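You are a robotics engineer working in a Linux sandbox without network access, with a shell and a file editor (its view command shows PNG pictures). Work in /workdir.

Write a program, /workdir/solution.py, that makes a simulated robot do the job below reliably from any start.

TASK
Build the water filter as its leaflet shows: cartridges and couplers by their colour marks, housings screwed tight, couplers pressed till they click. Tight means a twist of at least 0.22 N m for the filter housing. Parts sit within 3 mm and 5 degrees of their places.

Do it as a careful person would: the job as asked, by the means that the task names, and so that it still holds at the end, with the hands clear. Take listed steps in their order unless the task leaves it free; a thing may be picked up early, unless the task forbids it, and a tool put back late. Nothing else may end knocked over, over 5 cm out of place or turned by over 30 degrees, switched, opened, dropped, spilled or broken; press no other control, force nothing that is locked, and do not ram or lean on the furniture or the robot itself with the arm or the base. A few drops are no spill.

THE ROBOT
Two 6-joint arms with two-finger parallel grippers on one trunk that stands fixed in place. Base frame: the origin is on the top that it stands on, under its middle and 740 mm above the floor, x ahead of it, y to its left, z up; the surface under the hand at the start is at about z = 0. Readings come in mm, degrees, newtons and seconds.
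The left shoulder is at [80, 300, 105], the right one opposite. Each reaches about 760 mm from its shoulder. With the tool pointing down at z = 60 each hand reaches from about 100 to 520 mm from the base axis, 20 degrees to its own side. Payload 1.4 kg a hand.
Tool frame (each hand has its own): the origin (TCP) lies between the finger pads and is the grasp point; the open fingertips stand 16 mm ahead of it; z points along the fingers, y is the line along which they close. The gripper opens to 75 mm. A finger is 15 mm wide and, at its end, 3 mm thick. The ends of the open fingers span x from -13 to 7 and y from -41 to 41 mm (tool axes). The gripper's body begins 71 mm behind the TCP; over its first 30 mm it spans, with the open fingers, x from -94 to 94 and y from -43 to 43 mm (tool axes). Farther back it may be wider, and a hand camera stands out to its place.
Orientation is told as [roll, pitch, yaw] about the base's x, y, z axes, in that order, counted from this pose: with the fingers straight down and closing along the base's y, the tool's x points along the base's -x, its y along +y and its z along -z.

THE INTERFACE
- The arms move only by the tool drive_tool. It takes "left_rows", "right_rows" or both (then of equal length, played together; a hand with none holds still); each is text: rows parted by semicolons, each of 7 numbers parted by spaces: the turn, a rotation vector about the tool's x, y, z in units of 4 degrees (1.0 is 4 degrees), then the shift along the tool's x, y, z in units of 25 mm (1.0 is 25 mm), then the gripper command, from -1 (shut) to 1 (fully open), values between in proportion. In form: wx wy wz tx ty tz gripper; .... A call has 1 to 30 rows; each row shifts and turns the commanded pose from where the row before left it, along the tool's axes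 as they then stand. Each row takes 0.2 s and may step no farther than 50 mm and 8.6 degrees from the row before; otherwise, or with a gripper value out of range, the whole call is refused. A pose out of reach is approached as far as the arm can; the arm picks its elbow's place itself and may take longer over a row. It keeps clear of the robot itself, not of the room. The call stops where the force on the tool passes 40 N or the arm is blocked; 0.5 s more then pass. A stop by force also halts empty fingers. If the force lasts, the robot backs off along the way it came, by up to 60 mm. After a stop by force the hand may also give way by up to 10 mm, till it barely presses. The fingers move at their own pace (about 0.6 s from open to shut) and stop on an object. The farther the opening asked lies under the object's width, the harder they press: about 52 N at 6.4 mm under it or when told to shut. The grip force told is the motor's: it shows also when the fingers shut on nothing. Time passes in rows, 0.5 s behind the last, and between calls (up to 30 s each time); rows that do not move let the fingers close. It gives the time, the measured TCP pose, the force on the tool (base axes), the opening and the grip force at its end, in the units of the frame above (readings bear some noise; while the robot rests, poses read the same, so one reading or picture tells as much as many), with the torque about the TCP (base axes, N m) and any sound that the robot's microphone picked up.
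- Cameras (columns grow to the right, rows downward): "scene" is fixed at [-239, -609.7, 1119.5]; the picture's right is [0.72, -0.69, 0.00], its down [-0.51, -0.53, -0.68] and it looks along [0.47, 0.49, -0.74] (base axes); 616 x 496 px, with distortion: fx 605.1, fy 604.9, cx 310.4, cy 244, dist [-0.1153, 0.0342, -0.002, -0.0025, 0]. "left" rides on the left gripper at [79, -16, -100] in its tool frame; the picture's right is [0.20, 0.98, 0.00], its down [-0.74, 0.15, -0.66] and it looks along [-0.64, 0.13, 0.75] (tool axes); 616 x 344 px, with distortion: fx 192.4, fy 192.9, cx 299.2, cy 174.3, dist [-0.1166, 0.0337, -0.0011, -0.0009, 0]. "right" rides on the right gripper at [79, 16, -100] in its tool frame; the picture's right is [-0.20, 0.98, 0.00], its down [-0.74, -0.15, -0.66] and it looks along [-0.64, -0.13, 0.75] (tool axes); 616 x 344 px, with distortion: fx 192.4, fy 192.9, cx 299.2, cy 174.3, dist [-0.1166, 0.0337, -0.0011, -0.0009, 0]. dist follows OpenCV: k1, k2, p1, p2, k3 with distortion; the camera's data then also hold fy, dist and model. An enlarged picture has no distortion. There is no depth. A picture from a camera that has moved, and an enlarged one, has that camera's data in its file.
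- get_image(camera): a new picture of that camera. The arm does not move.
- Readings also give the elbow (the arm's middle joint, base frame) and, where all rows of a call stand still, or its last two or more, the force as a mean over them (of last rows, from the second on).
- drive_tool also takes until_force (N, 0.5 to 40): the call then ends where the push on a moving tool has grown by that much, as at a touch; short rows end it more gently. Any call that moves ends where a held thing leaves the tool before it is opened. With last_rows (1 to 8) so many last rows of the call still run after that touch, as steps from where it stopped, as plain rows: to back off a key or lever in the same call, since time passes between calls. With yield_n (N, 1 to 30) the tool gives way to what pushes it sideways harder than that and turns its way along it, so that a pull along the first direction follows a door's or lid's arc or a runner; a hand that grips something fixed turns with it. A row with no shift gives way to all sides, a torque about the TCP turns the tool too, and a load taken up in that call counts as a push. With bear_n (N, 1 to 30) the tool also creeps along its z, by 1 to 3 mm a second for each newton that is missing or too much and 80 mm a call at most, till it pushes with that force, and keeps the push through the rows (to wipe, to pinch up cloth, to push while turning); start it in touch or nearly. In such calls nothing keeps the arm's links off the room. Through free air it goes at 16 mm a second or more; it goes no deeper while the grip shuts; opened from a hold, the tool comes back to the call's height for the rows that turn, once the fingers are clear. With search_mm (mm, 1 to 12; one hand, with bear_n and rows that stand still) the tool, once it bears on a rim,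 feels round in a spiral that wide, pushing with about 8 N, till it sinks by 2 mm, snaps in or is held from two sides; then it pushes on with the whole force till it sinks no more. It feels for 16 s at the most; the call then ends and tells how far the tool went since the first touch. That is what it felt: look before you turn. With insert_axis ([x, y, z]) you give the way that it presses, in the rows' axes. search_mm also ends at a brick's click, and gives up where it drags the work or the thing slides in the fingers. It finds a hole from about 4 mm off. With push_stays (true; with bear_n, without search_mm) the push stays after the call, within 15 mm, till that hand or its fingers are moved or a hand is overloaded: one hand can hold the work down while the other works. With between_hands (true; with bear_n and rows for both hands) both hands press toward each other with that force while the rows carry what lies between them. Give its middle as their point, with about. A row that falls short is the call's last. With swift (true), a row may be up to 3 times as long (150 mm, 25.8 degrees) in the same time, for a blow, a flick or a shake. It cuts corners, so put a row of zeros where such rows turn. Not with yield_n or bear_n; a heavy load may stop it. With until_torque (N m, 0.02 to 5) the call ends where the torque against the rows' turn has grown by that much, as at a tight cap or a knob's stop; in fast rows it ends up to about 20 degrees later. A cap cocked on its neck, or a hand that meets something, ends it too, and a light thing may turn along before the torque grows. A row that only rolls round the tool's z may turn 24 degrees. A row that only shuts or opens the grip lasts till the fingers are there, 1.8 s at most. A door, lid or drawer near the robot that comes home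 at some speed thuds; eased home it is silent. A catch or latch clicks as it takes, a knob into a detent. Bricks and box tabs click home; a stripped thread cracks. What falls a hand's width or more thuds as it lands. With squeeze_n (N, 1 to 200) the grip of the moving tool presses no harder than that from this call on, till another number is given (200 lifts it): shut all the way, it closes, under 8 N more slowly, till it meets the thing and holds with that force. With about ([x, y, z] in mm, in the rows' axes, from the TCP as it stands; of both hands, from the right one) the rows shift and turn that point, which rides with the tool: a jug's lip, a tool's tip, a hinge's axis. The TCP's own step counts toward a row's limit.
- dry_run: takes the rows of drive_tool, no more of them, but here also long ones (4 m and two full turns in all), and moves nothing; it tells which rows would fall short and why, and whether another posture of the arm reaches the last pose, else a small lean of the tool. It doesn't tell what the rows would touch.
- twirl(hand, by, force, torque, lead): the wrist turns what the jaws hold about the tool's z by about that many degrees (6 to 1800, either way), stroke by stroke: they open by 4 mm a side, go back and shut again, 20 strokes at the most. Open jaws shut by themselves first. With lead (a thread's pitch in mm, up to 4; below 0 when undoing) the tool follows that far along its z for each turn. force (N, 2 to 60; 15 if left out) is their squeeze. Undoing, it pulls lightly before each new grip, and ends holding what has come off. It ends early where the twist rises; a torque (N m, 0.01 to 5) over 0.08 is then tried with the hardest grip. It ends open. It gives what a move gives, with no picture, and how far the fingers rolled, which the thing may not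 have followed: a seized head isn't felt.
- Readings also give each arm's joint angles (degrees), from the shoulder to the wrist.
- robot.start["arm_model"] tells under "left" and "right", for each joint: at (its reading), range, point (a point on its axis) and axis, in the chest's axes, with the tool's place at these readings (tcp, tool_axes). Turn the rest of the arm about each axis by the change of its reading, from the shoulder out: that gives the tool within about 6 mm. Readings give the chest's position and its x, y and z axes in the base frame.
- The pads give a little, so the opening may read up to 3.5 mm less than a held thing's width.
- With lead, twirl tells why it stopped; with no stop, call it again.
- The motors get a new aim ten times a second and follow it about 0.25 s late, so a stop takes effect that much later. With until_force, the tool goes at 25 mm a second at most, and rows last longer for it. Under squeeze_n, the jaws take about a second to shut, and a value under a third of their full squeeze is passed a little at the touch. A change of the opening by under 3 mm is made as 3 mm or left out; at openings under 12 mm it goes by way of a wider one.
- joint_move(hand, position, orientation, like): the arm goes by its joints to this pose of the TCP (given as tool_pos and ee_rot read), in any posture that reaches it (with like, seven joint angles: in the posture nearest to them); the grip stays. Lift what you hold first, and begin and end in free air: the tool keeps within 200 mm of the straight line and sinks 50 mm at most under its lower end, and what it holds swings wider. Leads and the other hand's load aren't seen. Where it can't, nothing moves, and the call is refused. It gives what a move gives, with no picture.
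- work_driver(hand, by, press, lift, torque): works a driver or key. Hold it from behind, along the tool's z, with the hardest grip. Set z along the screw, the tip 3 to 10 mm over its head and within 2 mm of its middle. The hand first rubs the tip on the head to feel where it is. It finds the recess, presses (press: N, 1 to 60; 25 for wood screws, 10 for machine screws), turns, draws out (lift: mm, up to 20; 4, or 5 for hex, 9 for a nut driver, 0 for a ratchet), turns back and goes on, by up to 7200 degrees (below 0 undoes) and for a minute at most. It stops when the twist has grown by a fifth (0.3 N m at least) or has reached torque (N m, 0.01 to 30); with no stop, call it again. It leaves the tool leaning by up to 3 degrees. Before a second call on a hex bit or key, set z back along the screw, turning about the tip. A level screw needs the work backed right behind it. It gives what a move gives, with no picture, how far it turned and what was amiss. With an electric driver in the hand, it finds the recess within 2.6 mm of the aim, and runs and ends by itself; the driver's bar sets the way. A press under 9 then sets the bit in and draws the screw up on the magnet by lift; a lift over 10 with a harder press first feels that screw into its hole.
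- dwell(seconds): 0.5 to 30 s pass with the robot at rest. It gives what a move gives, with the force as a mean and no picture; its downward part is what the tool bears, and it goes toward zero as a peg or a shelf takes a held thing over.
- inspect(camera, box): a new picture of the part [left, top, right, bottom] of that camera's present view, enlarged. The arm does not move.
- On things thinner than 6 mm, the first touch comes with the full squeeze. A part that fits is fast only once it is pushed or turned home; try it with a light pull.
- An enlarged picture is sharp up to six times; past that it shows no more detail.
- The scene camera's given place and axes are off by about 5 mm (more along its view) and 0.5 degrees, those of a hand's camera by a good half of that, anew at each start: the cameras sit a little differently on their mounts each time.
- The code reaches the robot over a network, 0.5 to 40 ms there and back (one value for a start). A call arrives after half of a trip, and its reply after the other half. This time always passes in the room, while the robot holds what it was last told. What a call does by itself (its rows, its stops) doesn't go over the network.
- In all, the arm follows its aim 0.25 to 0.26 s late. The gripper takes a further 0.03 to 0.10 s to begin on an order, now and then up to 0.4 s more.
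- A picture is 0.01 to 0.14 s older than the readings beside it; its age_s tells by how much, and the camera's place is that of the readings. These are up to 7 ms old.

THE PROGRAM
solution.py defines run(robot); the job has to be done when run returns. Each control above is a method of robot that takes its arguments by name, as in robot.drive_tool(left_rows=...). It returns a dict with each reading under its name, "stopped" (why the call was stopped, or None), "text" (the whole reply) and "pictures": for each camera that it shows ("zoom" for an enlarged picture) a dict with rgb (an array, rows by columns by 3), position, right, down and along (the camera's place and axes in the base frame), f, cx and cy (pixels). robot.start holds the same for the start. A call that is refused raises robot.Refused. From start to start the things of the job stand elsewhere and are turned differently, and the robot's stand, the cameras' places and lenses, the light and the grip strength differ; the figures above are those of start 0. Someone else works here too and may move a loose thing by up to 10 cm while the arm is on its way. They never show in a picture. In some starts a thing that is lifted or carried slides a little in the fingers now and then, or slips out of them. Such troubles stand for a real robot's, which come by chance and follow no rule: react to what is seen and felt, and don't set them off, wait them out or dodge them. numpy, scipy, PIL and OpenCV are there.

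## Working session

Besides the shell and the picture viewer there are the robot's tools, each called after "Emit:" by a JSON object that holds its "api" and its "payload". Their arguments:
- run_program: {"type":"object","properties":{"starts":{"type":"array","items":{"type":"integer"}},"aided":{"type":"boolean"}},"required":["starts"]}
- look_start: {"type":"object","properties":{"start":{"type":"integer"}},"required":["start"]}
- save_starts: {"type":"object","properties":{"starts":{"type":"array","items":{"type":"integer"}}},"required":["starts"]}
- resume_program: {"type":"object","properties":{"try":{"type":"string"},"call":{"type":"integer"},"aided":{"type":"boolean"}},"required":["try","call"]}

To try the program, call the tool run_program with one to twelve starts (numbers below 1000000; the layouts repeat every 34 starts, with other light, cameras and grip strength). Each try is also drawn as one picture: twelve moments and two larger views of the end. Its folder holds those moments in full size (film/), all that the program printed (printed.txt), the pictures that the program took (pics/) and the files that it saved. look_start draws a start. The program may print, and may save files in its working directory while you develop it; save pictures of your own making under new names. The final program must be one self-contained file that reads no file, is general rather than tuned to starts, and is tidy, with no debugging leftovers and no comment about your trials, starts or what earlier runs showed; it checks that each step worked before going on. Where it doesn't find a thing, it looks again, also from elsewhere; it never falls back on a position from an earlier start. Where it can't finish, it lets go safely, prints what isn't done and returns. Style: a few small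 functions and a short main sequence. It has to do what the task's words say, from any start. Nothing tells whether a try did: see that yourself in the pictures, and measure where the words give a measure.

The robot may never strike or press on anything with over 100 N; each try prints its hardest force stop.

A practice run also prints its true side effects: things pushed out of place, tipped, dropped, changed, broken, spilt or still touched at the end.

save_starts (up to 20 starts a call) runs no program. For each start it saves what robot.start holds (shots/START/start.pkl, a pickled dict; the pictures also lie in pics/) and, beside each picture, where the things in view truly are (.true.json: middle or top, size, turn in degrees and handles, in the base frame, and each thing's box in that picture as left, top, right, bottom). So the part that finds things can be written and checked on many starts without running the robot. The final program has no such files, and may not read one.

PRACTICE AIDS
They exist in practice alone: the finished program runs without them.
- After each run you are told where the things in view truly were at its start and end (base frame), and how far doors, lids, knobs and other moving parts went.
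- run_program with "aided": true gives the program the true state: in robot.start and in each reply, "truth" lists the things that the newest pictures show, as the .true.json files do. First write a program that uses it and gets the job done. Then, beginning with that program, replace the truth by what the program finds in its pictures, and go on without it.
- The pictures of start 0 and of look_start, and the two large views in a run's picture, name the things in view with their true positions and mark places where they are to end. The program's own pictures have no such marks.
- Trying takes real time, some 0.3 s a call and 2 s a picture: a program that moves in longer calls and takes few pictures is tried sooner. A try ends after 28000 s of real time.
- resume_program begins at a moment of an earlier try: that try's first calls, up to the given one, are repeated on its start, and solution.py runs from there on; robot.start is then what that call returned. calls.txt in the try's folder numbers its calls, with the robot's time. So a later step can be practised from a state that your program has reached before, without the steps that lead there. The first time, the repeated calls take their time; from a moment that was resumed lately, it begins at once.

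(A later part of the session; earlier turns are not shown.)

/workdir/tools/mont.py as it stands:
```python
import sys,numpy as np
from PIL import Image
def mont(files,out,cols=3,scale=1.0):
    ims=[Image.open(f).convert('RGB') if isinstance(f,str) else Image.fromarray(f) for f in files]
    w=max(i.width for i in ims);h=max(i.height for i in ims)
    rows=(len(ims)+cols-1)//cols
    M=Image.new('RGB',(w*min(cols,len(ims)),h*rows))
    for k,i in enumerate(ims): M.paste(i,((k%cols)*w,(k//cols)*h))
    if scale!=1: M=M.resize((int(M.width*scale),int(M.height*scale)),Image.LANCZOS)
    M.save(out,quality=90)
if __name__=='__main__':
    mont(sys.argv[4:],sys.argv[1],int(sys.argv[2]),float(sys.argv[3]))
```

```bash
cd /workdir && ls runs | tail -8 && for s in 0 1 2 3 5 6; do echo "=== $s"; grep -E '^\[|TROUBLE|Stopped|Traceback' runs/043_start$s/log.txt | grep -v free_hand | cut -c1-220 | head -70; done | head -230
```

```text
041_start3
042_start3
043_start0
043_start1
043_start2
043_start3
043_start5
043_start6
=== 0
[6s cpu0] look_round 
[37s cpu1] find_base 
[37s cpu2] survey ['white cartridge', 'black cartridge', 'orange cartridge', 'white housing', 'white housing', 'white housing', 'blue coupler', 'red coupler']
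[37s cpu34] calibrate left
[149s cpu38] find_base 
[167s cpu40] calibrate right
[263s cpu45] find_base 
[281s cpu46] install black ring x=0 setbacks=0 state s01 at 281.3
[281s cpu50] carry black ring at [277. 112.  19.] up=True left h14 tilt 0 cost 7.2 seat
[340s cpu52] install black ring x=-85 setbacks=0 state s02 at 340.2
[340s cpu55] carry black ring at [278. 197.  19.] up=True left h14 tilt 0 cost 6.9 seat
[361s] TROUBLE in carry: Trouble the black ring cannot be put there as it is held < best_pose < carry
[386s cpu55] find_base 
[386s cpu57] install black ring x=-85 setbacks=1 state s03 at 385.5
[386s cpu58] survey ['black ring']
[386s cpu64] carry black ring at [277.  28.  18.] up=True left h14 tilt 0 cost 7.7 seat
[453s cpu67] install black ring x=85 setbacks=0 state s04 at 453.4
[453s cpu69] carry black ring at [276. 198.  19.] up=True left h14 tilt 0 cost 7.3 seat
[507s cpu71] install black cartridge x=0 setbacks=0 state s05 at 507.0
[507s cpu72] carry black cartridge at [525. 465.  55.] up=True left h60 tilt 30 cost 0.9 seat
[590s cpu75] install white cartridge x=-85 setbacks=0 state s06 at 590.2
[590s cpu76] carry white cartridge at [446. 358.  57.] up=True left h84 tilt 20 cost 0.6 seat
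[651s cpu78] install orange cartridge x=85 setbacks=0 state s07 at 650.6
[651s cpu79] carry orange cartridge at [252. 357.  53.] up=True left h60 tilt 30 cost 1.0 seat
[738s cpu83] install white housing x=0 setbacks=0 state s08 at 738.0
[738s cpu86] carry white housing at [ 322. -132.   66.] up=True left h68 tilt 30 cost 1.3 seat
[753s] TROUBLE in carry: Trouble the white housing lies elsewhere < approach < pick < carry
[773s cpu87] find_base 
[773s cpu88] install white housing x=0 setbacks=1 state s09 at 773.0
[773s cpu91] carry white housing at [ 342. -155.   26.] up=False right h67 tilt 60 cost 8.5 seat
[800s] TROUBLE in carry: Trouble the white housing is no longer in its place < approach < pick < carry
[822s cpu92] find_base 
[822s cpu94] install white housing x=0 setbacks=2 state s10 at 821.9
[822s cpu94] survey ['white housing']
[822s cpu104] carry white housing at [ 422. -196.   31.] up=False right h65 tilt 90 cost 10.6 -> table [ 305. -166.   38.] up=False
[887s cpu107] carry white housing at [ 306. -230.   40.] up=False right h67 tilt 50 cost 3.8 seat
[929s] TROUBLE in carry: Trouble the white housing is not seen in the hand < see_held < see_held < align < slip_on < carry
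[975s cpu109] find_base 
[975s cpu111] install white housing x=0 setbacks=3 state s11 at 974.8
[975s cpu114] carry white housing at [ 312. -219.   38.] up=False right h95 tilt -70 cost 4.3 seat
[1083s cpu119] screw 
[1121s] TROUBLE in screw: Trouble the white housing is no longer in its place < approach < screw
[1138s cpu119] find_base 
[1138s cpu120] install white housing x=0 setbacks=4 state s12 at 1137.8
[1138s cpu123] carry white housing at [409. 113. 108.] up=True right h68 tilt -70 cost 4.0 seat
[1258s cpu128] screw 
[1296s] TROUBLE in screw: Trouble the white housing is no longer in its place < approach < screw
Stopped: the white housing is no longer in its place. Not done: white housing, white housing, white housing, blue coupler, red coupler
[1312s cpu128] END [[0.4, 10.0, 0.0], [14.2, 0.0, 0.0], [0.0, 0.0, 14.0]]
=== 1
[6s cpu0] look_round 
[38s cpu1] find_base 
[38s cpu2] survey ['white cartridge', 'black cartridge', 'orange cartridge', 'white housing', 'white housing', 'white housing', 'blue coupler', 'red coupler']
[38s cpu36] calibrate left
[169s cpu41] find_base 
[185s cpu42] calibrate right
[280s cpu46] find_base 
[297s cpu47] install black ring x=0 setbacks=0 state s01 at 297.2
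[297s cpu48] survey ['blue coupler']
[297s cpu52] carry black ring at [ 269. -107.   24.] up=True right h13 tilt -10 cost 8.2 seat
[336s] TROUBLE in carry: Trouble the black ring cannot be put there as it is held < best_pose < carry
[363s cpu53] find_base 
[363s cpu54] install black ring x=0 setbacks=1 state s02 at 363.1
[363s cpu55] survey ['black ring', 'blue coupler']
[468s cpu66] carry black ring at [ 269. -108.   24.] up=True right h13 tilt -10 cost 8.8 seat
[504s] TROUBLE in carry: Trouble the black ring cannot be put there as it is held < best_pose < carry
[531s cpu67] find_base 
[531s cpu68] install black ring x=0 setbacks=2 state s03 at 531.2
[531s cpu69] survey ['black ring', 'blue coupler']
[531s cpu77] carry black ring at [ 266. -112.   26.] up=True right h16 tilt -10 cost 9.2 seat
[623s cpu79] install black ring x=-85 setbacks=0 state s04 at 622.6
[623s cpu82] carry black ring at [269. -21.  24.] up=True right h14 tilt 0 cost 7.1 seat
[698s cpu84] install black ring x=85 setbacks=0 state s05 at 697.8
[698s cpu86] carry black ring at [269.  64.  24.] up=True left h14 tilt 0 cost 7.4 seat
[750s] TROUBLE in carry: Trouble the black ring cannot be put there as it is held < best_pose < carry
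[776s cpu86] find_base 
[776s cpu88] install black ring x=85 setbacks=1 state s06 at 776.1
[776s cpu89] survey ['black ring']
[776s cpu94] carry black ring at [266.  65.  24.] up=True left h14 tilt 0 cost 7.9 seat
[815s] TROUBLE in carry: Trouble the black ring cannot be put there as it is held < best_pose < carry
[840s cpu94] find_base 
[840s cpu95] install black ring x=85 setbacks=2 state s07 at 840.2
[840s cpu97] survey ['black ring']
[840s cpu102] carry black ring at [265.  65.  24.] up=True left h14 tilt 0 cost 7.8 seat
[880s] TROUBLE in carry: Trouble the black ring cannot be put there as it is held < best_pose < carry
[905s cpu102] find_base 
[905s cpu103] install black ring x=85 setbacks=3 state s08 at 905.2
[905s cpu105] survey ['black ring']
[905s cpu109] carry black ring at [265.  65.  24.] up=True left h16 tilt -10 cost 8.3 seat
[980s] TROUBLE in carry: Trouble the black ring does not sit right < carry
[1001s cpu112] find_base 
[1001s cpu114] install black ring x=85 setbacks=4 state s09 at 1001.0
[1001s cpu114] install black cartridge x=0 setbacks=0 state s10 at 1001.0
[1001s cpu116] carry black cartridge at [440. 368.  58.] up=True left h60 tilt 30 cost 1.3 seat
[1087s cpu118] install white cartridge x=-85 setbacks=0 state s11 at 1087.2
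[1087s cpu119] carry white cartridge at [350. 313.  60.] up=True left h60 tilt 40 cost 1.6 seat
[1142s cpu121] install orange cartridge x=85 setbacks=0 state s12 at 1142.5
[1142s cpu122] carry orange cartridge at [312. 221.  61.] up=True left h60 tilt 30 cost 0.9 seat
[1202s cpu125] install white housing x=0 setbacks=0 state s13 at 1201.9
[1202s cpu127] carry white housing at [ 485. -267.   72.] up=True right h68 tilt 40 cost 2.4 seat
[1239s] TROUBLE in carry: Trouble the white housing is no longer in its place < approach < pick < carry
[1257s cpu127] find_base 
[1257s cpu129] install white housing x=0 setbacks=1 state s14 at 1257.3
[1257s cpu129] survey ['white housing']
[1257s cpu137] carry white housing at [ 485. -267.   72.] up=True right h67 tilt 50 cost 3.5 seat
[1286s] TROUBLE in carry: Trouble the white housing is no longer in its place < approach < pick < carry
[1304s cpu138] find_base 
[1304s cpu139] install white housing x=0 setbacks=2 state s15 at 1304.4
[1304s cpu140] survey ['white housing']
[1304s cpu148] carry white housing at [ 485. -267.   72.] up=True right h67 tilt 60 cost 4.3 seat
[1333s] TROUBLE in carry: Trouble the white housing is no longer in its place < approach < pick < carry
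[1352s cpu149] find_base 
[1352s cpu150] install white housing x=0 setbacks=3 state s16 at 1351.5
[1352s cpu151] survey ['white housing']
[1352s cpu159] carry white housing at [ 485. -267.   73.] up=True right h68 tilt 40 cost 4.7 seat
[1381s] TROUBLE in carry: Trouble the white housing is no longer in its place < approach < pick < carry
[1399s cpu160] find_base 
[1399s cpu161] install white housing x=0 setbacks=4 state s17 at 1399.2
[1399s cpu162] survey ['white housing']
[1399s cpu170] carry white housing at [ 485. -267.   72.] up=True right h68 tilt 40 cost 5.3 seat
=== 2
[6s cpu0] look_round 
[37s cpu1] find_base 
[37s cpu2] survey ['white cartridge', 'black cartridge', 'orange cartridge', 'white housing', 'white housing', 'white housing', 'blue coupler', 'red coupler']
[37s cpu35] calibrate left
[144s cpu40] find_base 
[160s cpu41] calibrate right
[248s cpu46] find_base 
[266s cpu47] install black ring x=0 setbacks=0 state s01 at 266.0
[266s cpu50] carry black ring at [277. 210.  20.] up=True left h14 tilt 0 cost 7.2 seat
[334s cpu53] install black ring x=-85 setbacks=0 state s02 at 333.9
[334s cpu55] carry black ring at [277. 124.  20.] up=True left h14 tilt 0 cost 6.9 seat
[353s] TROUBLE in carry: Trouble the black ring cannot be put there as it is held < best_pose < carry
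[378s cpu56] find_base 
[378s cpu57] install black ring x=-85 setbacks=1 state s03 at 378.2
[378s cpu58] survey ['black ring']
[378s cpu63] carry black ring at [278.  39.  20.] up=True left h14 tilt 0 cost 7.8 seat
[416s] TROUBLE in carry: Trouble the black ring cannot be put there as it is held < best_pose < carry
[441s cpu64] find_base 
[441s cpu65] install black ring x=-85 setbacks=2 state s04 at 441.2
[441s cpu66] survey ['black ring']
[441s cpu71] carry black ring at [273.  40.  20.] up=True left h16 tilt 10 cost 8.4 seat
[520s cpu74] install black ring x=85 setbacks=0 state s05 at 520.4
[520s cpu76] carry black ring at [273. 125.  21.] up=True left h14 tilt 0 cost 7.0 seat
[601s cpu79] install black cartridge x=0 setbacks=0 state s06 at 601.4
[601s cpu79] carry black cartridge at [425. 447.  56.] up=True left h84 tilt 20 cost 0.8 seat
[684s cpu82] install white cartridge x=-85 setbacks=0 state s07 at 684.4
[684s cpu83] carry white cartridge at [348. 371.  56.] up=True left h84 tilt 20 cost 0.7 seat
[733s cpu85] install orange cartridge x=85 setbacks=0 state s08 at 732.8
[733s cpu86] carry orange cartridge at [224. 399.  57.] up=True left h60 tilt 30 cost 1.0 seat
[793s cpu89] install white housing x=0 setbacks=0 state s09 at 793.2
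[793s cpu90] carry white housing at [ 411. -247.   36.] up=False right h95 tilt -70 cost 2.6 seat
[905s cpu94] screw 
[943s] TROUBLE in screw: Trouble the white housing is no longer in its place < approach < screw
[960s cpu94] find_base 
[960s cpu96] install white housing x=0 setbacks=1 state s10 at 959.6
[960s cpu96] screw 
[978s] TROUBLE in screw: Trouble the white housing is no longer in its place < approach < screw
[994s cpu97] find_base 
[994s cpu98] install white housing x=0 setbacks=2 state s11 at 994.0
[994s cpu98] screw 
[1012s] TROUBLE in screw: Trouble the white housing is no longer in its place < approach < screw
[1028s cpu98] find_base 
[1028s cpu100] install white housing x=0 setbacks=3 state s12 at 1028.5
[1028s cpu100] screw 
[1046s] TROUBLE in screw: Trouble the white housing is no longer in its place < approach < screw
[1063s cpu100] find_base 
[1063s cpu102] install white housing x=0 setbacks=4 state s13 at 1062.7
[1063s cpu102] screw 
[1081s] TROUBLE in screw: Trouble the white housing is no longer in its place < approach < screw
Stopped: the white housing is no longer in its place. Not done: white housing, white housing, white housing, blue coupler, red coupler
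[1097s cpu102] END [[0.2, 13.5, 0.0], [15.1, 0.0, 0.0], [0.0, 0.0, 16.6]]
=== 3
[6s cpu1] look_round 
[26s cpu1] find_base 
[26s cpu2] survey ['white cartridge', 'black cartridge', 'orange cartridge', 'white housing', 'white housing', 'white housing', 'blue coupler', 'red coupler']
[26s cpu30] calibrate left
[134s cpu35] find_base 
[146s cpu36] calibrate right
[223s cpu40] find_base 
[235s cpu41] install black ring x=0 setbacks=0 state s01 at 235.0
[235s cpu45] carry black ring at [265. -74.  23.] up=True right h14 tilt 0 cost 8.3 seat
[264s] TROUBLE in carry: Trouble the black ring cannot be put there as it is held < best_pose < carry
[282s cpu45] find_base 
[282s cpu46] install black ring x=0 setbacks=1 state s02 at 281.9
[282s cpu48] survey ['black ring']
[282s cpu53] carry black ring at [265. -73.  23.] up=True right h16 tilt 0 cost 8.8 seat
[347s cpu55] install black ring x=-85 setbacks=0 state s03 at 346.6
[347s cpu56] survey ['white housing']
[360s cpu65] carry black ring at [264.  97.  23.] up=True left h14 tilt 0 cost 7.6 seat
[428s cpu67] install black ring x=85 setbacks=0 state s04 at 428.4
[428s cpu69] carry black ring at [265.  11.  24.] up=True right h14 tilt 0 cost 7.5 seat
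[472s] TROUBLE in carry: Trouble the black ring cannot be put there as it is held < best_pose < carry
[490s cpu69] find_base 
[490s cpu71] install black ring x=85 setbacks=1 state s05 at 490.5
[490s cpu72] survey ['black ring']
[587s] TROUBLE in install: Trouble no black ring can be found and brought to its place < cheapest < install
[587s cpu79] find_base 
[587s cpu81] install black ring x=85 setbacks=2 state s06 at 586.6
[587s cpu82] survey ['black ring']
[674s] TROUBLE in install: Trouble no black ring can be found and brought to its place < cheapest < install
[674s cpu89] find_base 
[674s cpu90] install black ring x=85 setbacks=3 state s07 at 674.0
[674s cpu92] survey ['black ring']
[754s] TROUBLE in install: Trouble no black ring can be found and brought to its place < cheapest < install
[754s cpu99] find_base 
[754s cpu100] install black ring x=85 setbacks=4 state s08 at 754.5
[754s cpu101] survey ['black ring']
[845s] TROUBLE in install: Trouble no black ring can be found and brought to its place < cheapest < install
Stopped: no black ring can be found and brought to its place. Not done: black ring, black cartridge, white cartridge, orange cartridge, white housing, white housing, white housing, blue coupler, red coupler
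[845s cpu110] END [[0.4, 14.1, 0.0], [14.7, 0.0, 0.0], [0.0, 0.0, 16.9]]
=== 5
[6s cpu0] look_round 
[30s cpu1] find_base 
[30s cpu2] survey ['white cartridge', 'black cartridge', 'orange cartridge', 'white housing', 'white housing', 'white housing', 'blue coupler', 'red coupler']
[30s cpu31] calibrate left
[127s cpu36] find_base 
[138s cpu37] calibrate right
[218s cpu42] find_base 
[236s cpu43] install black ring x=0 setbacks=0 state s01 at 236.4
[236s cpu47] carry black ring at [271.  93.  18.] up=True left h14 tilt 0 cost 7.1 seat
[267s] TROUBLE in carry: Trouble the black ring cannot be put there as it is held < best_pose < carry
[286s cpu47] find_base 
[286s cpu48] install black ring x=0 setbacks=1 state s02 at 285.6
[286s cpu50] survey ['black ring']
[367s cpu59] carry black ring at [273.   8.  17.] up=True right h14 tilt 0 cost 8.7 seat
[431s cpu62] install black ring x=-85 setbacks=0 state s03 at 431.2
[431s cpu62] survey ['black ring']
[486s cpu71] carry black ring at [270.  92.  22.] up=True left h14 tilt 0 cost 7.3 seat
```

```bash
cd /workdir; grep -E '^\[|TROUBLE|Stopped|Traceback' runs/043_start5/log.txt | grep -v free_hand | cut -c1-200 | tail -n +18; cat runs/043_start6/log.txt | cut -c1-200 | head -50; cat tools/fm.py; du -sh runs/043_start*
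```

```text
[546s cpu74] install black ring x=85 setbacks=0 state s04 at 545.8
[546s cpu76] carry black ring at [274. -77.  16.] up=True right h14 tilt 0 cost 7.5 seat
[612s cpu78] install black cartridge x=0 setbacks=0 state s05 at 612.5
[612s cpu78] carry black cartridge at [497. 369.  55.] up=True left h84 tilt 20 cost 1.2 seat
[698s cpu81] install white cartridge x=-85 setbacks=0 state s06 at 698.4
[698s cpu82] carry white cartridge at [417. 297.  56.] up=True left h84 tilt 20 cost 0.6 seat
[753s cpu84] install orange cartridge x=85 setbacks=0 state s07 at 753.0
[753s cpu85] carry orange cartridge at [262. 239.  53.] up=True left h60 tilt 30 cost 1.1 seat
[831s cpu88] install white housing x=0 setbacks=0 state s08 at 830.9
[831s cpu90] carry white housing at [ 306. -288.   28.] up=False right h67 tilt 50 cost 4.6 seat
[897s] TROUBLE in carry: Trouble the base is no longer in its place < see_base < see_base < align < slip_on < carry
[943s cpu93] find_base 
[943s cpu94] install white housing x=0 setbacks=1 state s09 at 943.3
[943s cpu96] carry white housing at [ 269. -312.   30.] up=False right h67 tilt 50 cost 5.4 seat
[1010s] TROUBLE in carry: Trouble the base is no longer in its place < see_base < see_base < align < slip_on < carry
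[1059s cpu99] find_base 
[1059s cpu101] install white housing x=0 setbacks=2 state s10 at 1059.3
[1059s cpu103] carry white housing at [ 267. -309.   30.] up=False right h67 tilt 60 cost 5.7 seat
[1105s] TROUBLE in carry: Trouble the base is no longer in its place < see_base < see_base < align < slip_on < carry
[1146s cpu105] find_base 
[1146s cpu106] install white housing x=0 setbacks=3 state s11 at 1145.9
[1146s cpu107] survey ['white housing']
[1146s cpu115] carry white housing at [ 340. -257.   63.] up=True right h67 tilt 50 cost 5.9 seat
[1173s] TROUBLE in carry: Trouble the white housing is no longer in its place < approach < pick < carry
[1190s cpu115] find_base 
[1190s cpu117] install white housing x=0 setbacks=4 state s12 at 1190.2
[1190s cpu117] survey ['white housing']
[1190s cpu125] carry white housing at [ 340. -257.   63.] up=True right h68 tilt 40 cost 4.8 seat
[1217s] TROUBLE in carry: Trouble the white housing is no longer in its place < approach < pick < carry
Stopped: the white housing is no longer in its place. Not done: white housing, white housing, white housing, blue coupler, red coupler
[1234s cpu126] END [[0.6, 13.4, 0.0], [14.1, 0.0, 0.0], [0.0, 0.0, 16.5]]
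[6s cpu1] look_round 
  f1 board n3 s0.79 at [331.2  55.   13. ] moved [-23.8  15.    8.5] lean 0.0
  f2 leaflet n1 s0.48 at [606.3  56.1 131.8] moved [-6.5 10.2 -0.7] lean 0.0
[37s cpu1] find_base 
  f3 base n34 s0.73 at [357.5  56.4  35.3] moved [-8.8  1.3 -1.6] lean 0.5
  f4 base n1 s0.69 at [356.9  55.7  36.2] moved [-0.5 -0.7  0.9] lean 0.6
  f5 black ring n1 s0.82 at [226.1 140.1  21.7] moved [ 0.1  0.4 -0.8] lean 0.4
  f6 black ring n1 s0.81 at [226.2  55.   21.9] moved [-0.   0.2 -0.6] lean 0.4
  f7 black ring n1 s0.82 at [226.  -30.5  23. ] moved [-0.4 -0.2  0.5] lean 0.3
[37s cpu2] survey ['white cartridge', 'black cartridge', 'orange cartridge', 'white housing', 'white housing', 'white housing', 'blue coupler', 'red coupler']
  f8 black cartridge n1 s0.75 at [429.3 388.8  55.3] moved [ 0.3  0.3 -0.6] lean 0.2
  f9 black cartridge n1 s0.45 at [310.   26.9  27.3] moved [ 0.2 -0.1 -0.5] lean 87.7
  f10 black cartridge n13 s0.32 at [295.   11.6  57. ] moved [-15.  -15.2 -31. ] lean 90.4
  f11 black cartridge n1 s0.41 at [310.1 -76.6  27.6] moved [ 0.4 -0.7 -1. ] lean 88.1
  f12 black cartridge n13 s0.35 at [294.  -85.2  59.3] moved [-16.1  -8.6 -28.7] lean 88.1
  f13 blue coupler n1 s0.44 at [ 217.4 -155.7   20.1] moved [ 0.1 -0.5 -1.4] lean 91.0
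  f14 blue coupler n25 s0.44 at [ 217.5 -155.7   19.8] moved [  0.1   0.  -15.7] lean 91.1
  f15 orange cartridge n1 s0.70 at [237.8 283.1  55.8] moved [-0.2 -0.4  0. ] lean 0.3
  f16 orange cartridge n1 s0.21 at [225.6 103.3  29. ] moved [-0.7 -1.3  0.5] lean 74.6
  f17 orange cartridge n13 s0.17 at [226.   88.7  28.5] moved [  0.3 -14.6 -28. ] lean 87.0
  f18 red coupler n1 s0.32 at [ 218.  -155.2   19.3] moved [ 0.7 -0.7 -1. ] lean 91.1
  f19 red coupler n25 s0.32 at [ 217.5 -155.4   20.3] moved [ -0.5  -0.3 -15.2] lean 91.0
  f20 white cartridge n1 s0.78 at [344.7 339.8  56.4] moved [ 0.1 -0.4 -0.1] lean 0.2
  f21 white cartridge n1 s0.48 at [518.  209.1  18.6] moved [ 0.2 -0.5 -0.2] lean 90.2
  f22 white cartridge n13 s0.49 at [518.  208.4  18.6] moved [  0.   -0.7 -28.9] lean 85.6
  f23 white cartridge n1 s0.50 at [ 511.4 -109.5   28.9] moved [-0.5 -0.5  0.7] lean 95.2
  f24 white cartridge n13 s0.51 at [ 518.2 -107.2   19.6] moved [  6.9   2.3 -27.9] lean 94.0
  f25 white housing n1 s0.74 at [ 401.4 -169.2   36.2] moved [-1.  -0.5  1.1] lean 90.0
  f26 white housing n1 s0.66 at [ 237.4 -245.8   42.2] moved [-1.1 -0.5  1.3] lean 89.2
  f27 white housing n1 s0.65 at [ 345.7 -331.1   42.4] moved [-2.1 -0.5  3.1] lean 87.8
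  f28 white housing n1 s0.00 at [408.9 340.7  37.5] moved [ 6.6 -4.4 -0. ] lean 89.7
  f29 white housing n25 s0.32 at [400.7 342.3  37.5] moved [ -8.2   1.5 -35.5] lean 89.4
[37s cpu33] calibrate left
[37s] TROUBLE in calibrate: ValueError attempt to get argmin of an empty sequence < calibrate < calibrate
Traceback (most recent call last):
  File "solution.py", line 1699, in run
    try: _run(robot)
         ~~~~^^^^^^^
  File "solution.py", line 1554, in run
    persist(bench, calibrate, arm)
    ~~~~~~~^^^^^^^^^^^^^^^^^^^^^^^
  File "solution.py", line 1497, in persist
    return step(bench, *arguments, setbacks)
  File "solution.py", line 1677, in g
    try: r = f(*a, **k)
             ~^^^^^^^^^
  File "solution.py", line 1514, in calibrate
    bench.calibrate(arm)
    ~~~~~~~~~~~~~~~^^^^^
  File "solution.py", line 1082, in calibrate
import sys; sys.path+=['/workdir/tools']
from mont import mont
import glob
# fm.py run:n,n,n run:n ...  [cols scale]
F=[];cols,scale=3,.8
for a in sys.argv[1:]:
    if ':' not in a: cols,scale=int(a.split(',')[0]),float(a.split(',')[1]); continue
    r,ns=a.split(':'); d=glob.glob(f'/workdir/runs/{r}*')[0] if '_' not in r else '/workdir/runs/'+r.replace('_','_start')
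    for n in ns.split(','):
        if '-' in n: F+=[f'{d}/f{i:03d}.jpg' for i in range(int(n.split('-')[0]),int(n.split('-')[1])+1)]
        else: F.append(f'{d}/f{int(n):03d}.jpg')
mont(F,'/workdir/pics/a.jpg',cols,scale)
115M	runs/043_start0
158M	runs/043_start1
102M	runs/043_start2
116M	runs/043_start3
103M	runs/043_start5
18M	runs/043_start6
```

```bash
cd /workdir && df -h /workdir | tail -1; grep -n -A32 'state s08' runs/043_start0/log.txt | cut -c1-180; grep -n -A14 'screw $' runs/043_start2/log.txt | cut -c1-180 | head -24;  grep -n -A14 'state s13' runs/043_start1/log.txt | cut -c1-180 | head -24
```

```text
/dev/vda        252G  2.4G   79G   3% /
284:[738s cpu83] install white housing x=0 setbacks=0 state s08 at 738.0
285-  f212 white housing n1 s0.75 at [ 558.6 -184.2   29. ] moved [ 0.1 -0.  -0.1] lean 100.1
286-  f213 white housing n1 s0.69 at [ 422.7 -194.4   31.1] moved [ 0.1  0.  -0.1] lean 90.0
287-  f214 white housing n1 s0.63 at [ 322.3 -132.5   66.2] moved [-0.1 -0.3  0.5] lean 0.1
288-  f215 blue coupler n1 s0.54 at [249.5 -66.7  18.7] moved [ 0.6  0.5 -1.2] lean 89.3
289-  f216 blue coupler n25 s0.54 at [248.7 -67.4  20.2] moved [ -0.8  -0.7 -15.3] lean 88.4
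290-  f217 red coupler n1 s0.57 at [245.5 297.2  16.1] moved [ 0.1  0.  -0.1] lean 89.8
291-[738s cpu86] carry white housing at [ 322. -132.   66.] up=True left h68 tilt 30 cost 1.3 seat
292-  f218 white housing n1 s0.40 at [ 319.5 -132.5   72.8] moved [-2.8 -0.   6.6] lean 0.8
293-  f219 white housing n25 s0.39 at [ 319.5 -132.5   72.9] moved [-0.  -0.  -0.1] lean 0.8
294-     settle 13.0 1 miss [ 0.3  1.2  1.5 -0.2 -0.   0.6]
295-  f220 white housing n1 s0.18 at [ 328.2 -134.6   70.7] moved [ 8.6 -2.1 -2.2] lean 0.6
296-  f221 white housing n25 s0.30 at [ 341.6 -154.7   25.8] moved [ 13.4 -20.1 -47.2] lean 95.7
297-[753s] TROUBLE in carry: Trouble the white housing lies elsewhere < approach < pick < carry
298-[753s cpu86] free_hand left
299-   relax free_hand t=753.1 p [ 316.  -125.8   97.9] F [2.4, -4.6, 1.8] M [0.13, 0.06, -0.01] open 74.8 0.0 lead [ 0.05 -0.13 -0.1  -0.64 -0.05  0.05]
300-[773s cpu87] free_hand right
301-[773s cpu87] find_base 
302-  f222 base n34 s0.74 at [407.2 111.2  70.9] moved [-8.9  0.8 -2.1] lean 0.4
303-  f223 base n1 s0.72 at [407.4 111.3  70.4] moved [ 0.2  0.1 -0.5] lean 0.5
304-[773s cpu88] install white housing x=0 setbacks=1 state s09 at 773.0
305-  f224 white housing n1 s0.75 at [ 558.6 -184.2   28.9] moved [ 0.  0. -0.] lean 100.1
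306-  f225 blue coupler n1 s0.54 at [249.5 -66.7  18.7] moved [ 0.8  0.7 -1.5] lean 89.3
307-  f226 blue coupler n25 s0.53 at [248.9 -67.3  19.9] moved [ -0.6  -0.6 -15.6] lean 88.7
308-  f227 red coupler n1 s0.58 at [245.5 297.2  16.1] moved [-0. -0.  0.] lean 89.9
309-[773s cpu91] carry white housing at [ 342. -155.   26.] up=False right h67 tilt 60 cost 8.5 seat
310-  f228 white housing n1 s0.12 at [ 351.6 -149.2   28.7] moved [10.   5.4  2.9] lean 95.8
311-  f229 white housing n25 s0.19 at [ 365.  -141.4   36.4] moved [ 13.3   7.8 -36.6] lean 90.9
312-[800s] TROUBLE in carry: Trouble the white housing is no longer in its place < approach < pick < carry
313-[800s cpu92] free_hand left
314-[800s cpu92] free_hand right
315-   relax free_hand t=799.5 p [ 333.5 -140.9   84. ] F [2.5, 1.8, 2.5] M [0.16, 0.04, -0.12] open 75.0 0.0 lead [ 0.46  0.75  0.98  0.45  0.59 -0.88]
316-[822s cpu92] find_base 
346:[905s cpu94] screw 
347-  f252 white housing n1 s0.00 at [407.2 122.9 113.5] moved [0. 0. 0.] lean 0.0
348-[943s] TROUBLE in screw: Trouble the white housing is no longer in its place < approach < screw
349-[943s cpu94] free_hand left
350-   relax free_hand t=943.4 p [381.7 117.3 225.4] F [1.5, 0.3, 3.2] M [-0.03, 0.07, -0.11] open 56.3 0.0 lead [0.51 0.82 1.13 0.48 1.18 0.69]
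351-[960s cpu94] free_hand right
352-[960s cpu94] find_base 
353-  f253 base n34 s0.74 at [407.3 124.9  92.3] moved [-8.5 -0.2 -1.7] lean 0.2
354-  f254 base n1 s0.72 at [407.6 125.   91.7] moved [ 0.3  0.1 -0.7] lean 0.1
355-[960s cpu96] install white housing x=0 setbacks=1 state s10 at 959.6
356-  f255 white housing n1 s0.74 at [408.6 125.7 109.5] moved [ 1.   0.6 -4. ] lean 0.1
357-    sits white housing True
358:[960s cpu96] screw 
359-  f256 white housing n1 s0.00 at [407.6 125.1 113.5] moved [0. 0. 0.] lean 0.0
360-[978s] TROUBLE in screw: Trouble the white housing is no longer in its place < approach < screw
361-[978s cpu96] free_hand left
362-   relax free_hand t=977.8 p [382.3 120.  222.8] F [0.5, 2.5, 0.5] M [-0.07, -0.01, -0.13] open 56.3 0.1 lead [0.46 0.69 0.7  0.68 0.88 0.69]
363-[994s cpu97] free_hand right
364-[994s cpu97] find_base 
365-  f257 base n34 s0.74 at [407.3 124.9  92.4] moved [-8.5 -0.2 -1.6] lean 0.2
366-  f258 base n1 s0.72 at [407.6 125.   91.7] moved [ 0.3  0.1 -0.7] lean 0.1
367-[994s cpu98] install white housing x=0 setbacks=2 state s11 at 994.0
368-  f259 white housing n1 s0.74 at [408.6 125.8 109.4] moved [ 1.   0.7 -4.1] lean 0.1
369-    sits white housing True
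450:[1202s cpu125] install white housing x=0 setbacks=0 state s13 at 1201.9
451-  f327 white housing n1 s0.73 at [ 454.8 -353.2   35.4] moved [ 0. -0. -0.] lean 90.1
452-  f328 white housing n1 s0.62 at [ 485.2 -266.7   72.4] moved [ 0.8  0.2 -0.7] lean 0.4
453-  f329 white housing n1 s0.61 at [ 294.8 -309.6   45.1] moved [ 0.2  0.  -0.1] lean 90.0
454-  f330 blue coupler n1 s0.45 at [ 269.2 -191.4   35.9] moved [-0.4 -0.3  0.6] lean 0.5
455-  f331 blue coupler n25 s0.45 at [ 269.4 -191.2   35.4] moved [ 0.2  0.2 -0.1] lean 0.3
456-  f332 red coupler n1 s0.59 at [239.4 171.   29.7] moved [ 0.1  0.2 -0.2] lean 92.6
457-[1202s cpu127] carry white housing at [ 485. -267.   72.] up=True right h68 tilt 40 cost 2.4 seat
458-  f333 white housing n1 s0.29 at [ 483.8 -264.7   71.6] moved [-1.3  2.  -0.9] lean 0.3
459-  f334 white housing n25 s0.29 at [ 483.9 -264.7   71.7] moved [ 0.  -0.  -1.3] lean 0.4
460-[1239s] TROUBLE in carry: Trouble the white housing is no longer in its place < approach < pick < carry
461-[1239s cpu127] free_hand left
462-[1239s cpu127] free_hand right
463-   relax free_hand t=1238.8 p [ 465.9 -258.1  129.6] F [0.3, -0.5, 2.8] M [0.07, -0.04, 0.09] open 74.9 0.0 lead [0.47 1.11 0.67 0.91 1.   0.87]
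464-[1257s cpu127] find_base 
```

```bash
cd /workdir && python tools/fm.py 043_0:218,220,228 043_2:252,256 043_1:333 3,0.9
```

```text
(no output)
```

View /workdir/pics/a.jpg

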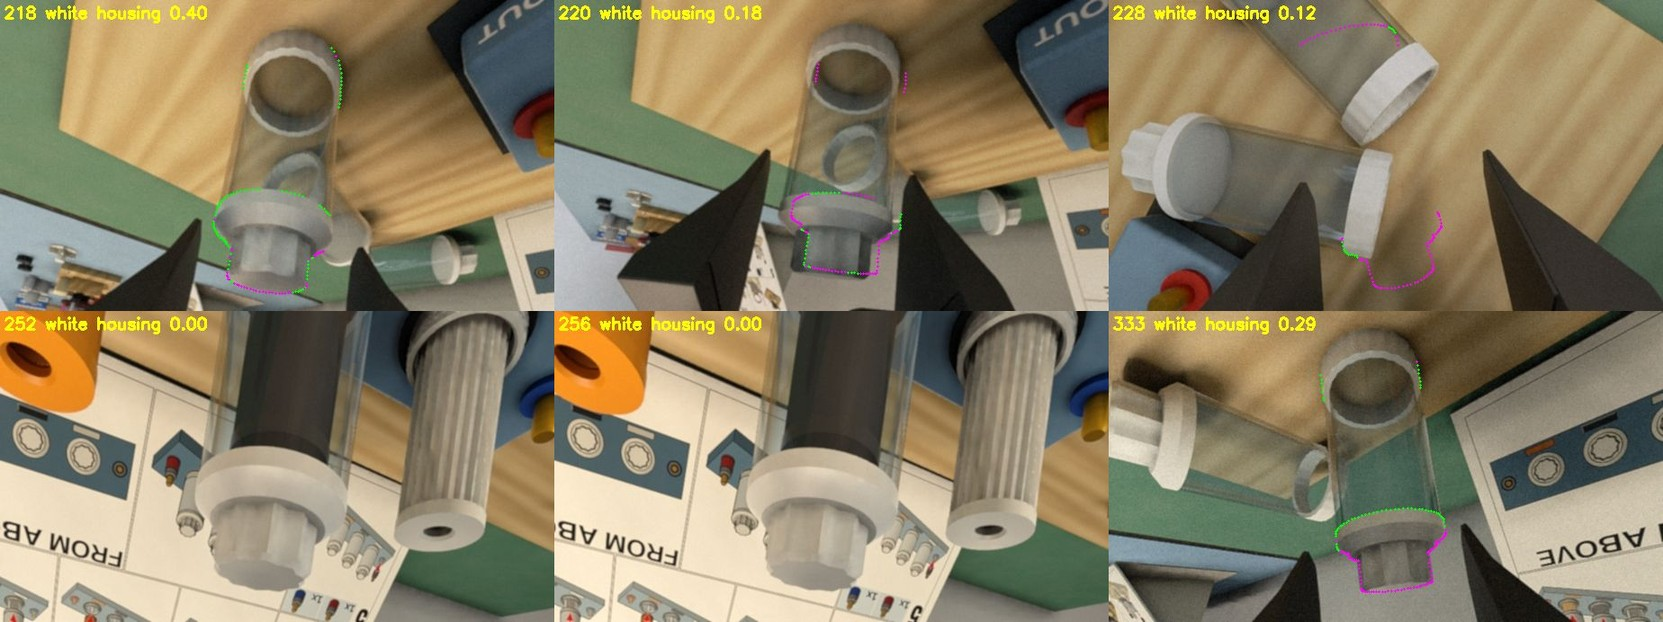

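```bash
cd /workdir && grep -n -A34 'state s08' runs/043_start5/log.txt | cut -c1-170 | tail -29; grep -n -B12 'not seen in the hand' runs/043_start0/log.txt | cut -c1-170
```

```text
283-     settle 12.7 0 miss [-1.7  0.5 -3.8  0.4  1.1 -0.3]
284-  f205 white housing n1 s0.44 at [ 301.9 -288.8   33.8] moved [ 0.3 -0.2 -0.3] lean 91.1
285-  f206 white housing n25 s0.44 at [ 301.9 -288.8   33.9] moved [ -0.   -0.  -39.1] lean 91.1
286-     settle 8.4 0 miss [-0.7  0.4 -3.3  0.3  1.  -0.3]
287-  f207 held white housing s0.36 change [ 0.2 -2.1 -0.2  0.6  0.1 -0.7] opening 55.5
288-  f208 held white housing s0.32 change [ 0.4  5.8 -1.1 -4.7  2.4  5.5] opening 55.5
289-  f209 base s0.22 change [ 0.8  3.6 -1.  -0.3 -0.7 -0. ]
290-     settle 11.8 2 miss [-0.3 -0.3 -1.7  0.2  0.2  0.3]
291-  f210 held white housing s0.29 change [ 1.7  4.  -3.7 -2.2  4.5  1.9] opening 55.5
292-  f211 base lost
293-[897s] TROUBLE in carry: Trouble the base is no longer in its place < see_base < see_base < align < slip_on < carry
294-[897s cpu92] free_hand left
295-[897s cpu92] free_hand right
296-   relax free_hand t=896.6 p [395.4  12.2 209.6] F [1.0, 0.9, 0.3] M [0.0, 0.0, 0.01] open 55.5 30.9 lead [-0.09 -0.35 -0.05 -0.52 -0.33 -0.03]
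297-  f212 held white housing s0.29 change [-2.6 -8.9 10.4  3.2 -7.4 -3.4] opening 55.5
298-     settle 11.5 0 miss [-1.1  0.4 -5.6 -0.2  0.7  0.5]
299-   relax put_down t=917.9 p [ 260.5 -311.2   32.6] F [1.6, 1.7, 5.5] M [-0.09, 0.24, -0.05] open 55.5 30.1 lead [-0.68  0.36  0.86 -1.32 -0.3  -0.62]
300-  f213 white housing n1 s0.70 at [ 266.2 -311.4   34.9] moved [ 5.9 -9.5  5.3] lean 91.2
301-[943s cpu93] find_base 
302-  f214 base n34 s0.71 at [402.1   8.5  70.4] moved [-8.8 -0.2 -2.6] lean 0.5
303-  f215 base n1 s0.67 at [402.5   8.7  69.4] moved [ 0.4  0.3 -1. ] lean 0.6
304-[943s cpu94] install white housing x=0 setbacks=1 state s09 at 943.3
305-  f216 white housing n1 s0.75 at [ 269.4 -311.7   29.6] moved [ 3.2 -0.3 -5.3] lean 90.4
306-  f217 white housing n1 s0.67 at [ 515.2 -284.2   27.9] moved [-0.  0.  0.] lean 90.3
307-  f218 blue coupler n1 s0.64 at [ 175.1 -189.5    2.6] moved [ 0.   0.1 -0.2] lean 90.3
308-  f219 red coupler n1 s0.65 at [228.1 141.1  20.1] moved [ 0.   0.2 -0.2] lean 89.2
309-[943s cpu96] carry white housing at [ 269. -312.   30.] up=False right h67 tilt 50 cost 5.4 seat
310-  f220 white housing n1 s0.71 at [ 265.7 -311.1   34.7] moved [-3.7  0.6  5.1] lean 91.1
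311-     settle 14.4 0 miss [-0.8 -1.  -3.4  0.7  0.9 -0.6]
341-  f246 red coupler n1 s0.58 at [245.5 297.2  16.1] moved [-0. -0.  0.] lean 89.9
342-[887s cpu107] carry white housing at [ 306. -230.   40.] up=False right h67 tilt 50 cost 3.8 seat
343-  f247 white housing n1 s0.66 at [ 302.7 -231.6   39.1] moved [-3.1 -1.8 -1.2] lean 90.9
344-     settle 15.5 0 miss [-0.7 -0.6 -2.2 -0.3  0.6  0.2]
345-  f248 white housing n1 s0.51 at [ 302.6 -232.3   39.1] moved [-0.1 -0.7 -0. ] lean 90.5
346-  f249 white housing n25 s0.51 at [ 302.6 -232.3   39.1] moved [ -0.   -0.  -33.9] lean 90.6
347-     settle 8.2 1 miss [ 0.1 -0.7  0.8 -0.3 -0.7 -0.3]
348-  f250 held white housing s0.37 change [-0.1 -0.9  0.7  0.6  0.  -0.7] opening 54.0
349-  f251 held white housing s0.27 change [  9.    2.5 -11.5  -1.7  20.4   2. ] opening 54.0
350-  f252 base s0.25 change [ 2.3  2.6 -1.9  0.  -0.   0.5]
351-     settle 23.1 2 miss [-0.7 -0.5  2.9  0.2 -0.3 -0.2]
352-  f253 held lost, opening 54.0
353:[929s] TROUBLE in carry: Trouble the white housing is not seen in the hand < see_held < see_held < align < slip_on < carry
```

```bash
cd /workdir && python tools/fm.py 043_5:207,208,209,211,212 043_0:250,251,252,253 3,0.9
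```

```text
(no output)
```

View /workdir/pics/a.jpg

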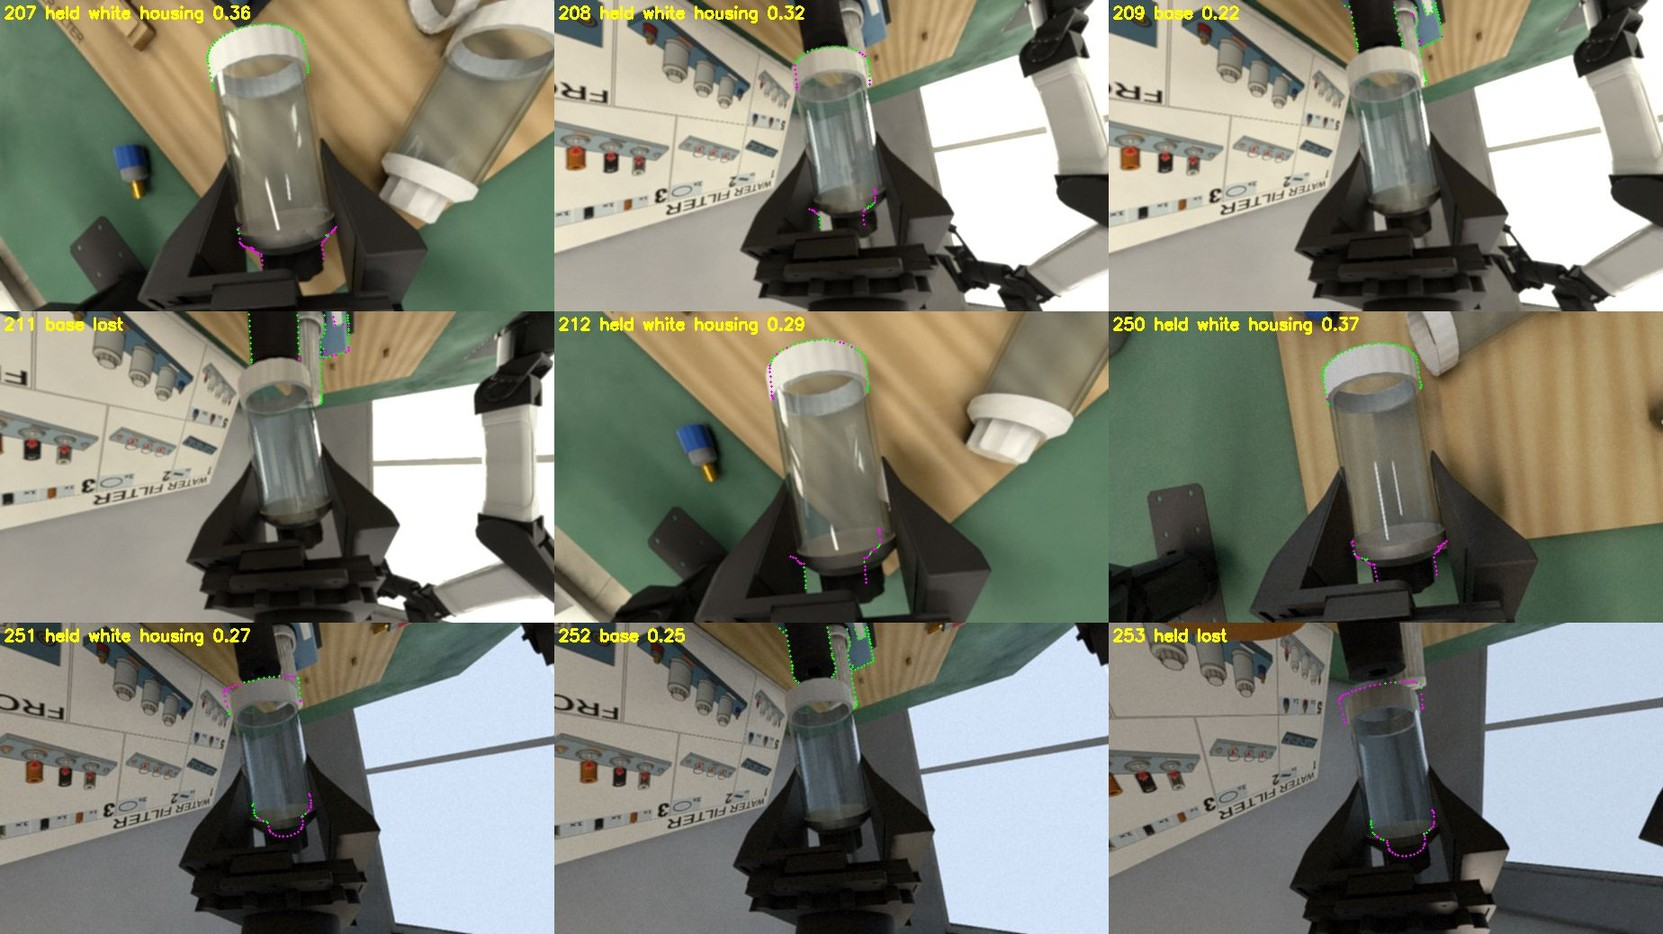

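```bash
cd /workdir && cat dev/undump.py; echo ------; cat dev/off.py; echo ------; cat tools/mont.py tools/ed.py; ls runs/043_start0 | head -8; ls runs/043_start0 | wc -l; ls runs/043_start0/pics | wc -l; ls dev
```

```text
import sys,pickle,glob; sys.path+=['/workdir/dev','/workdir/tools']
from lib import *
from mont import mont
np.set_printoptions(precision=2,suppress=True,linewidth=170)
KINDS={t.name:t for t in (make_base(),make_board(),make_fittings(),make_leaflet(),make_stand(),*make_parts())}
def thing(p):
    n,e,T=p
    return (Thing('arm',[Balls(e)]) if n=='balls' else make_fingers(e) if n=='fingers' else KINDS[n]).at(T)
def undump(f):
    d=pickle.load(open(f,'rb'))
    return View(np.float32(d['rgb'])*1.3,d['f'],d['middle'],d['T'],[thing(p) for p in d['screens']]),thing(d['thing']),[thing(p) for p in d['others']],d['kind']
def pic(view,things,others=(),txt=''):
    im=np.ascontiguousarray(np.clip(view.rgb,0,255).astype('u1'))
    for t in things:
        p,u,n,c,_=outline(view,t,[*others,*view.screens])
        if len(u)==0: continue
        d,w=match_edges(view,u,n,c,2)
        for a,b,e in zip(u,w,d): cv2.circle(im,(int(a[0]+.5),int(a[1]+.5)),1,(0,255,0) if b>.3 and abs(e)<1.5 else (255,0,255),-1)
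    cv2.putText(im,txt,(4,20),0,.6,(255,255,0),2); return im
------
import sys,pickle,time; sys.path+=['/workdir/dev']
from undump import *
class R: pass
def offline(path):
    st=pickle.load(open(path,'rb')); r=R(); r.start=pickle.load(open('/workdir/shots/3/start.pkl','rb'))
    r.start['pictures']=dict(scene=st['scene'][3],left=st['arms'][0][6],right=st['arms'][1][6]); b=Bench(r)
    for a,s in zip(b.arms,st['arms']):
        a.errors,a.lens,a.aim,a.width,a.lag,a.mount,a.camera.lens,a.camera.gain,a.hold,held=s
        a.held=None if held is None else b.parts[held]; a.q=a.aim; a.T=a.pose(a.q); a.parked=a.q[0]<-40 and a.q[2]<45
    b.scene.T,b.scene.fix,b.scene.gain,_=st['scene']
    for t,T in zip((b.base,b.board,b.fittings,b.leaflet,*b.parts),st['T']): t.T=T
    for p,s in zip(b.parts,st['seat']): p.seat=s
    return b
------
import sys,numpy as np
from PIL import Image
def mont(files,out,cols=3,scale=1.0):
    ims=[Image.open(f).convert('RGB') if isinstance(f,str) else Image.fromarray(f) for f in files]
    w=max(i.width for i in ims);h=max(i.height for i in ims)
    rows=(len(ims)+cols-1)//cols
    M=Image.new('RGB',(w*min(cols,len(ims)),h*rows))
    for k,i in enumerate(ims): M.paste(i,((k%cols)*w,(k//cols)*h))
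    if scale!=1: M=M.resize((int(M.width*scale),int(M.height*scale)),Image.LANCZOS)
    M.save(out,quality=90)
if __name__=='__main__':
    mont(sys.argv[4:],sys.argv[1],int(sys.argv[2]),float(sys.argv[3]))
import glob
def sub(*pairs):
    """Replace each old text (must occur exactly once in src/) by the new one."""
    files={f:open(f).read() for f in glob.glob('/workdir/src/*.py')}
    for old,new in zip(pairs[::2],pairs[1::2]):
        hits=[f for f,s in files.items() for _ in range(s.count(old))]
        assert len(hits)==1,(len(hits),old)
        files[hits[0]]=files[hits[0]].replace(old,new)
    for f,s in files.items(): open(f,'w').write(s)
def func(name,new,indent='    ',file='*'):
    """Replace a whole def by new text."""
    import re
    hits=[]
    for f in glob.glob(f'/workdir/src/{file}*.py'):
        s=open(f).read()
        hits+=[(f,s,m) for m in re.finditer(rf'^{indent}def {name}\(.*\n(?:(?:{indent} .*)?\n)*?(?=\n*(?:^{indent}\S|^\S|\Z))',s,re.M)]
    assert len(hits)==1,(name,len(hits))
    f,s,m=hits[0]; open(f,'w').write(s[:m.start()]+new.lstrip('\n')+s[m.end():])
calls.txt
f001.jpg
f002.jpg
f003.jpg
f004.jpg
f005.jpg
f006.jpg
f007.jpg
637
476
a1.pkl
a1.py
a2.pkl
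a2.py
a3.py
a4.py
a5.py
a6.py
b1.py
b2.py
b3.py
b4.py
b5.py
b6.py
b7.py
b8.py
b9.py
c1.py
dbg.py
e1.py
e2.py
e3.py
e4.py
f0.py
hook.py
k0.py
k1.py
k2.py
k3.py
k4.py
k5.py
lib.py
off.py
t1.py
t2.py
t3.py
t4.py
t5.py
t6.py
t7.py
t8.py
t9.py
undump.py
world.py
```

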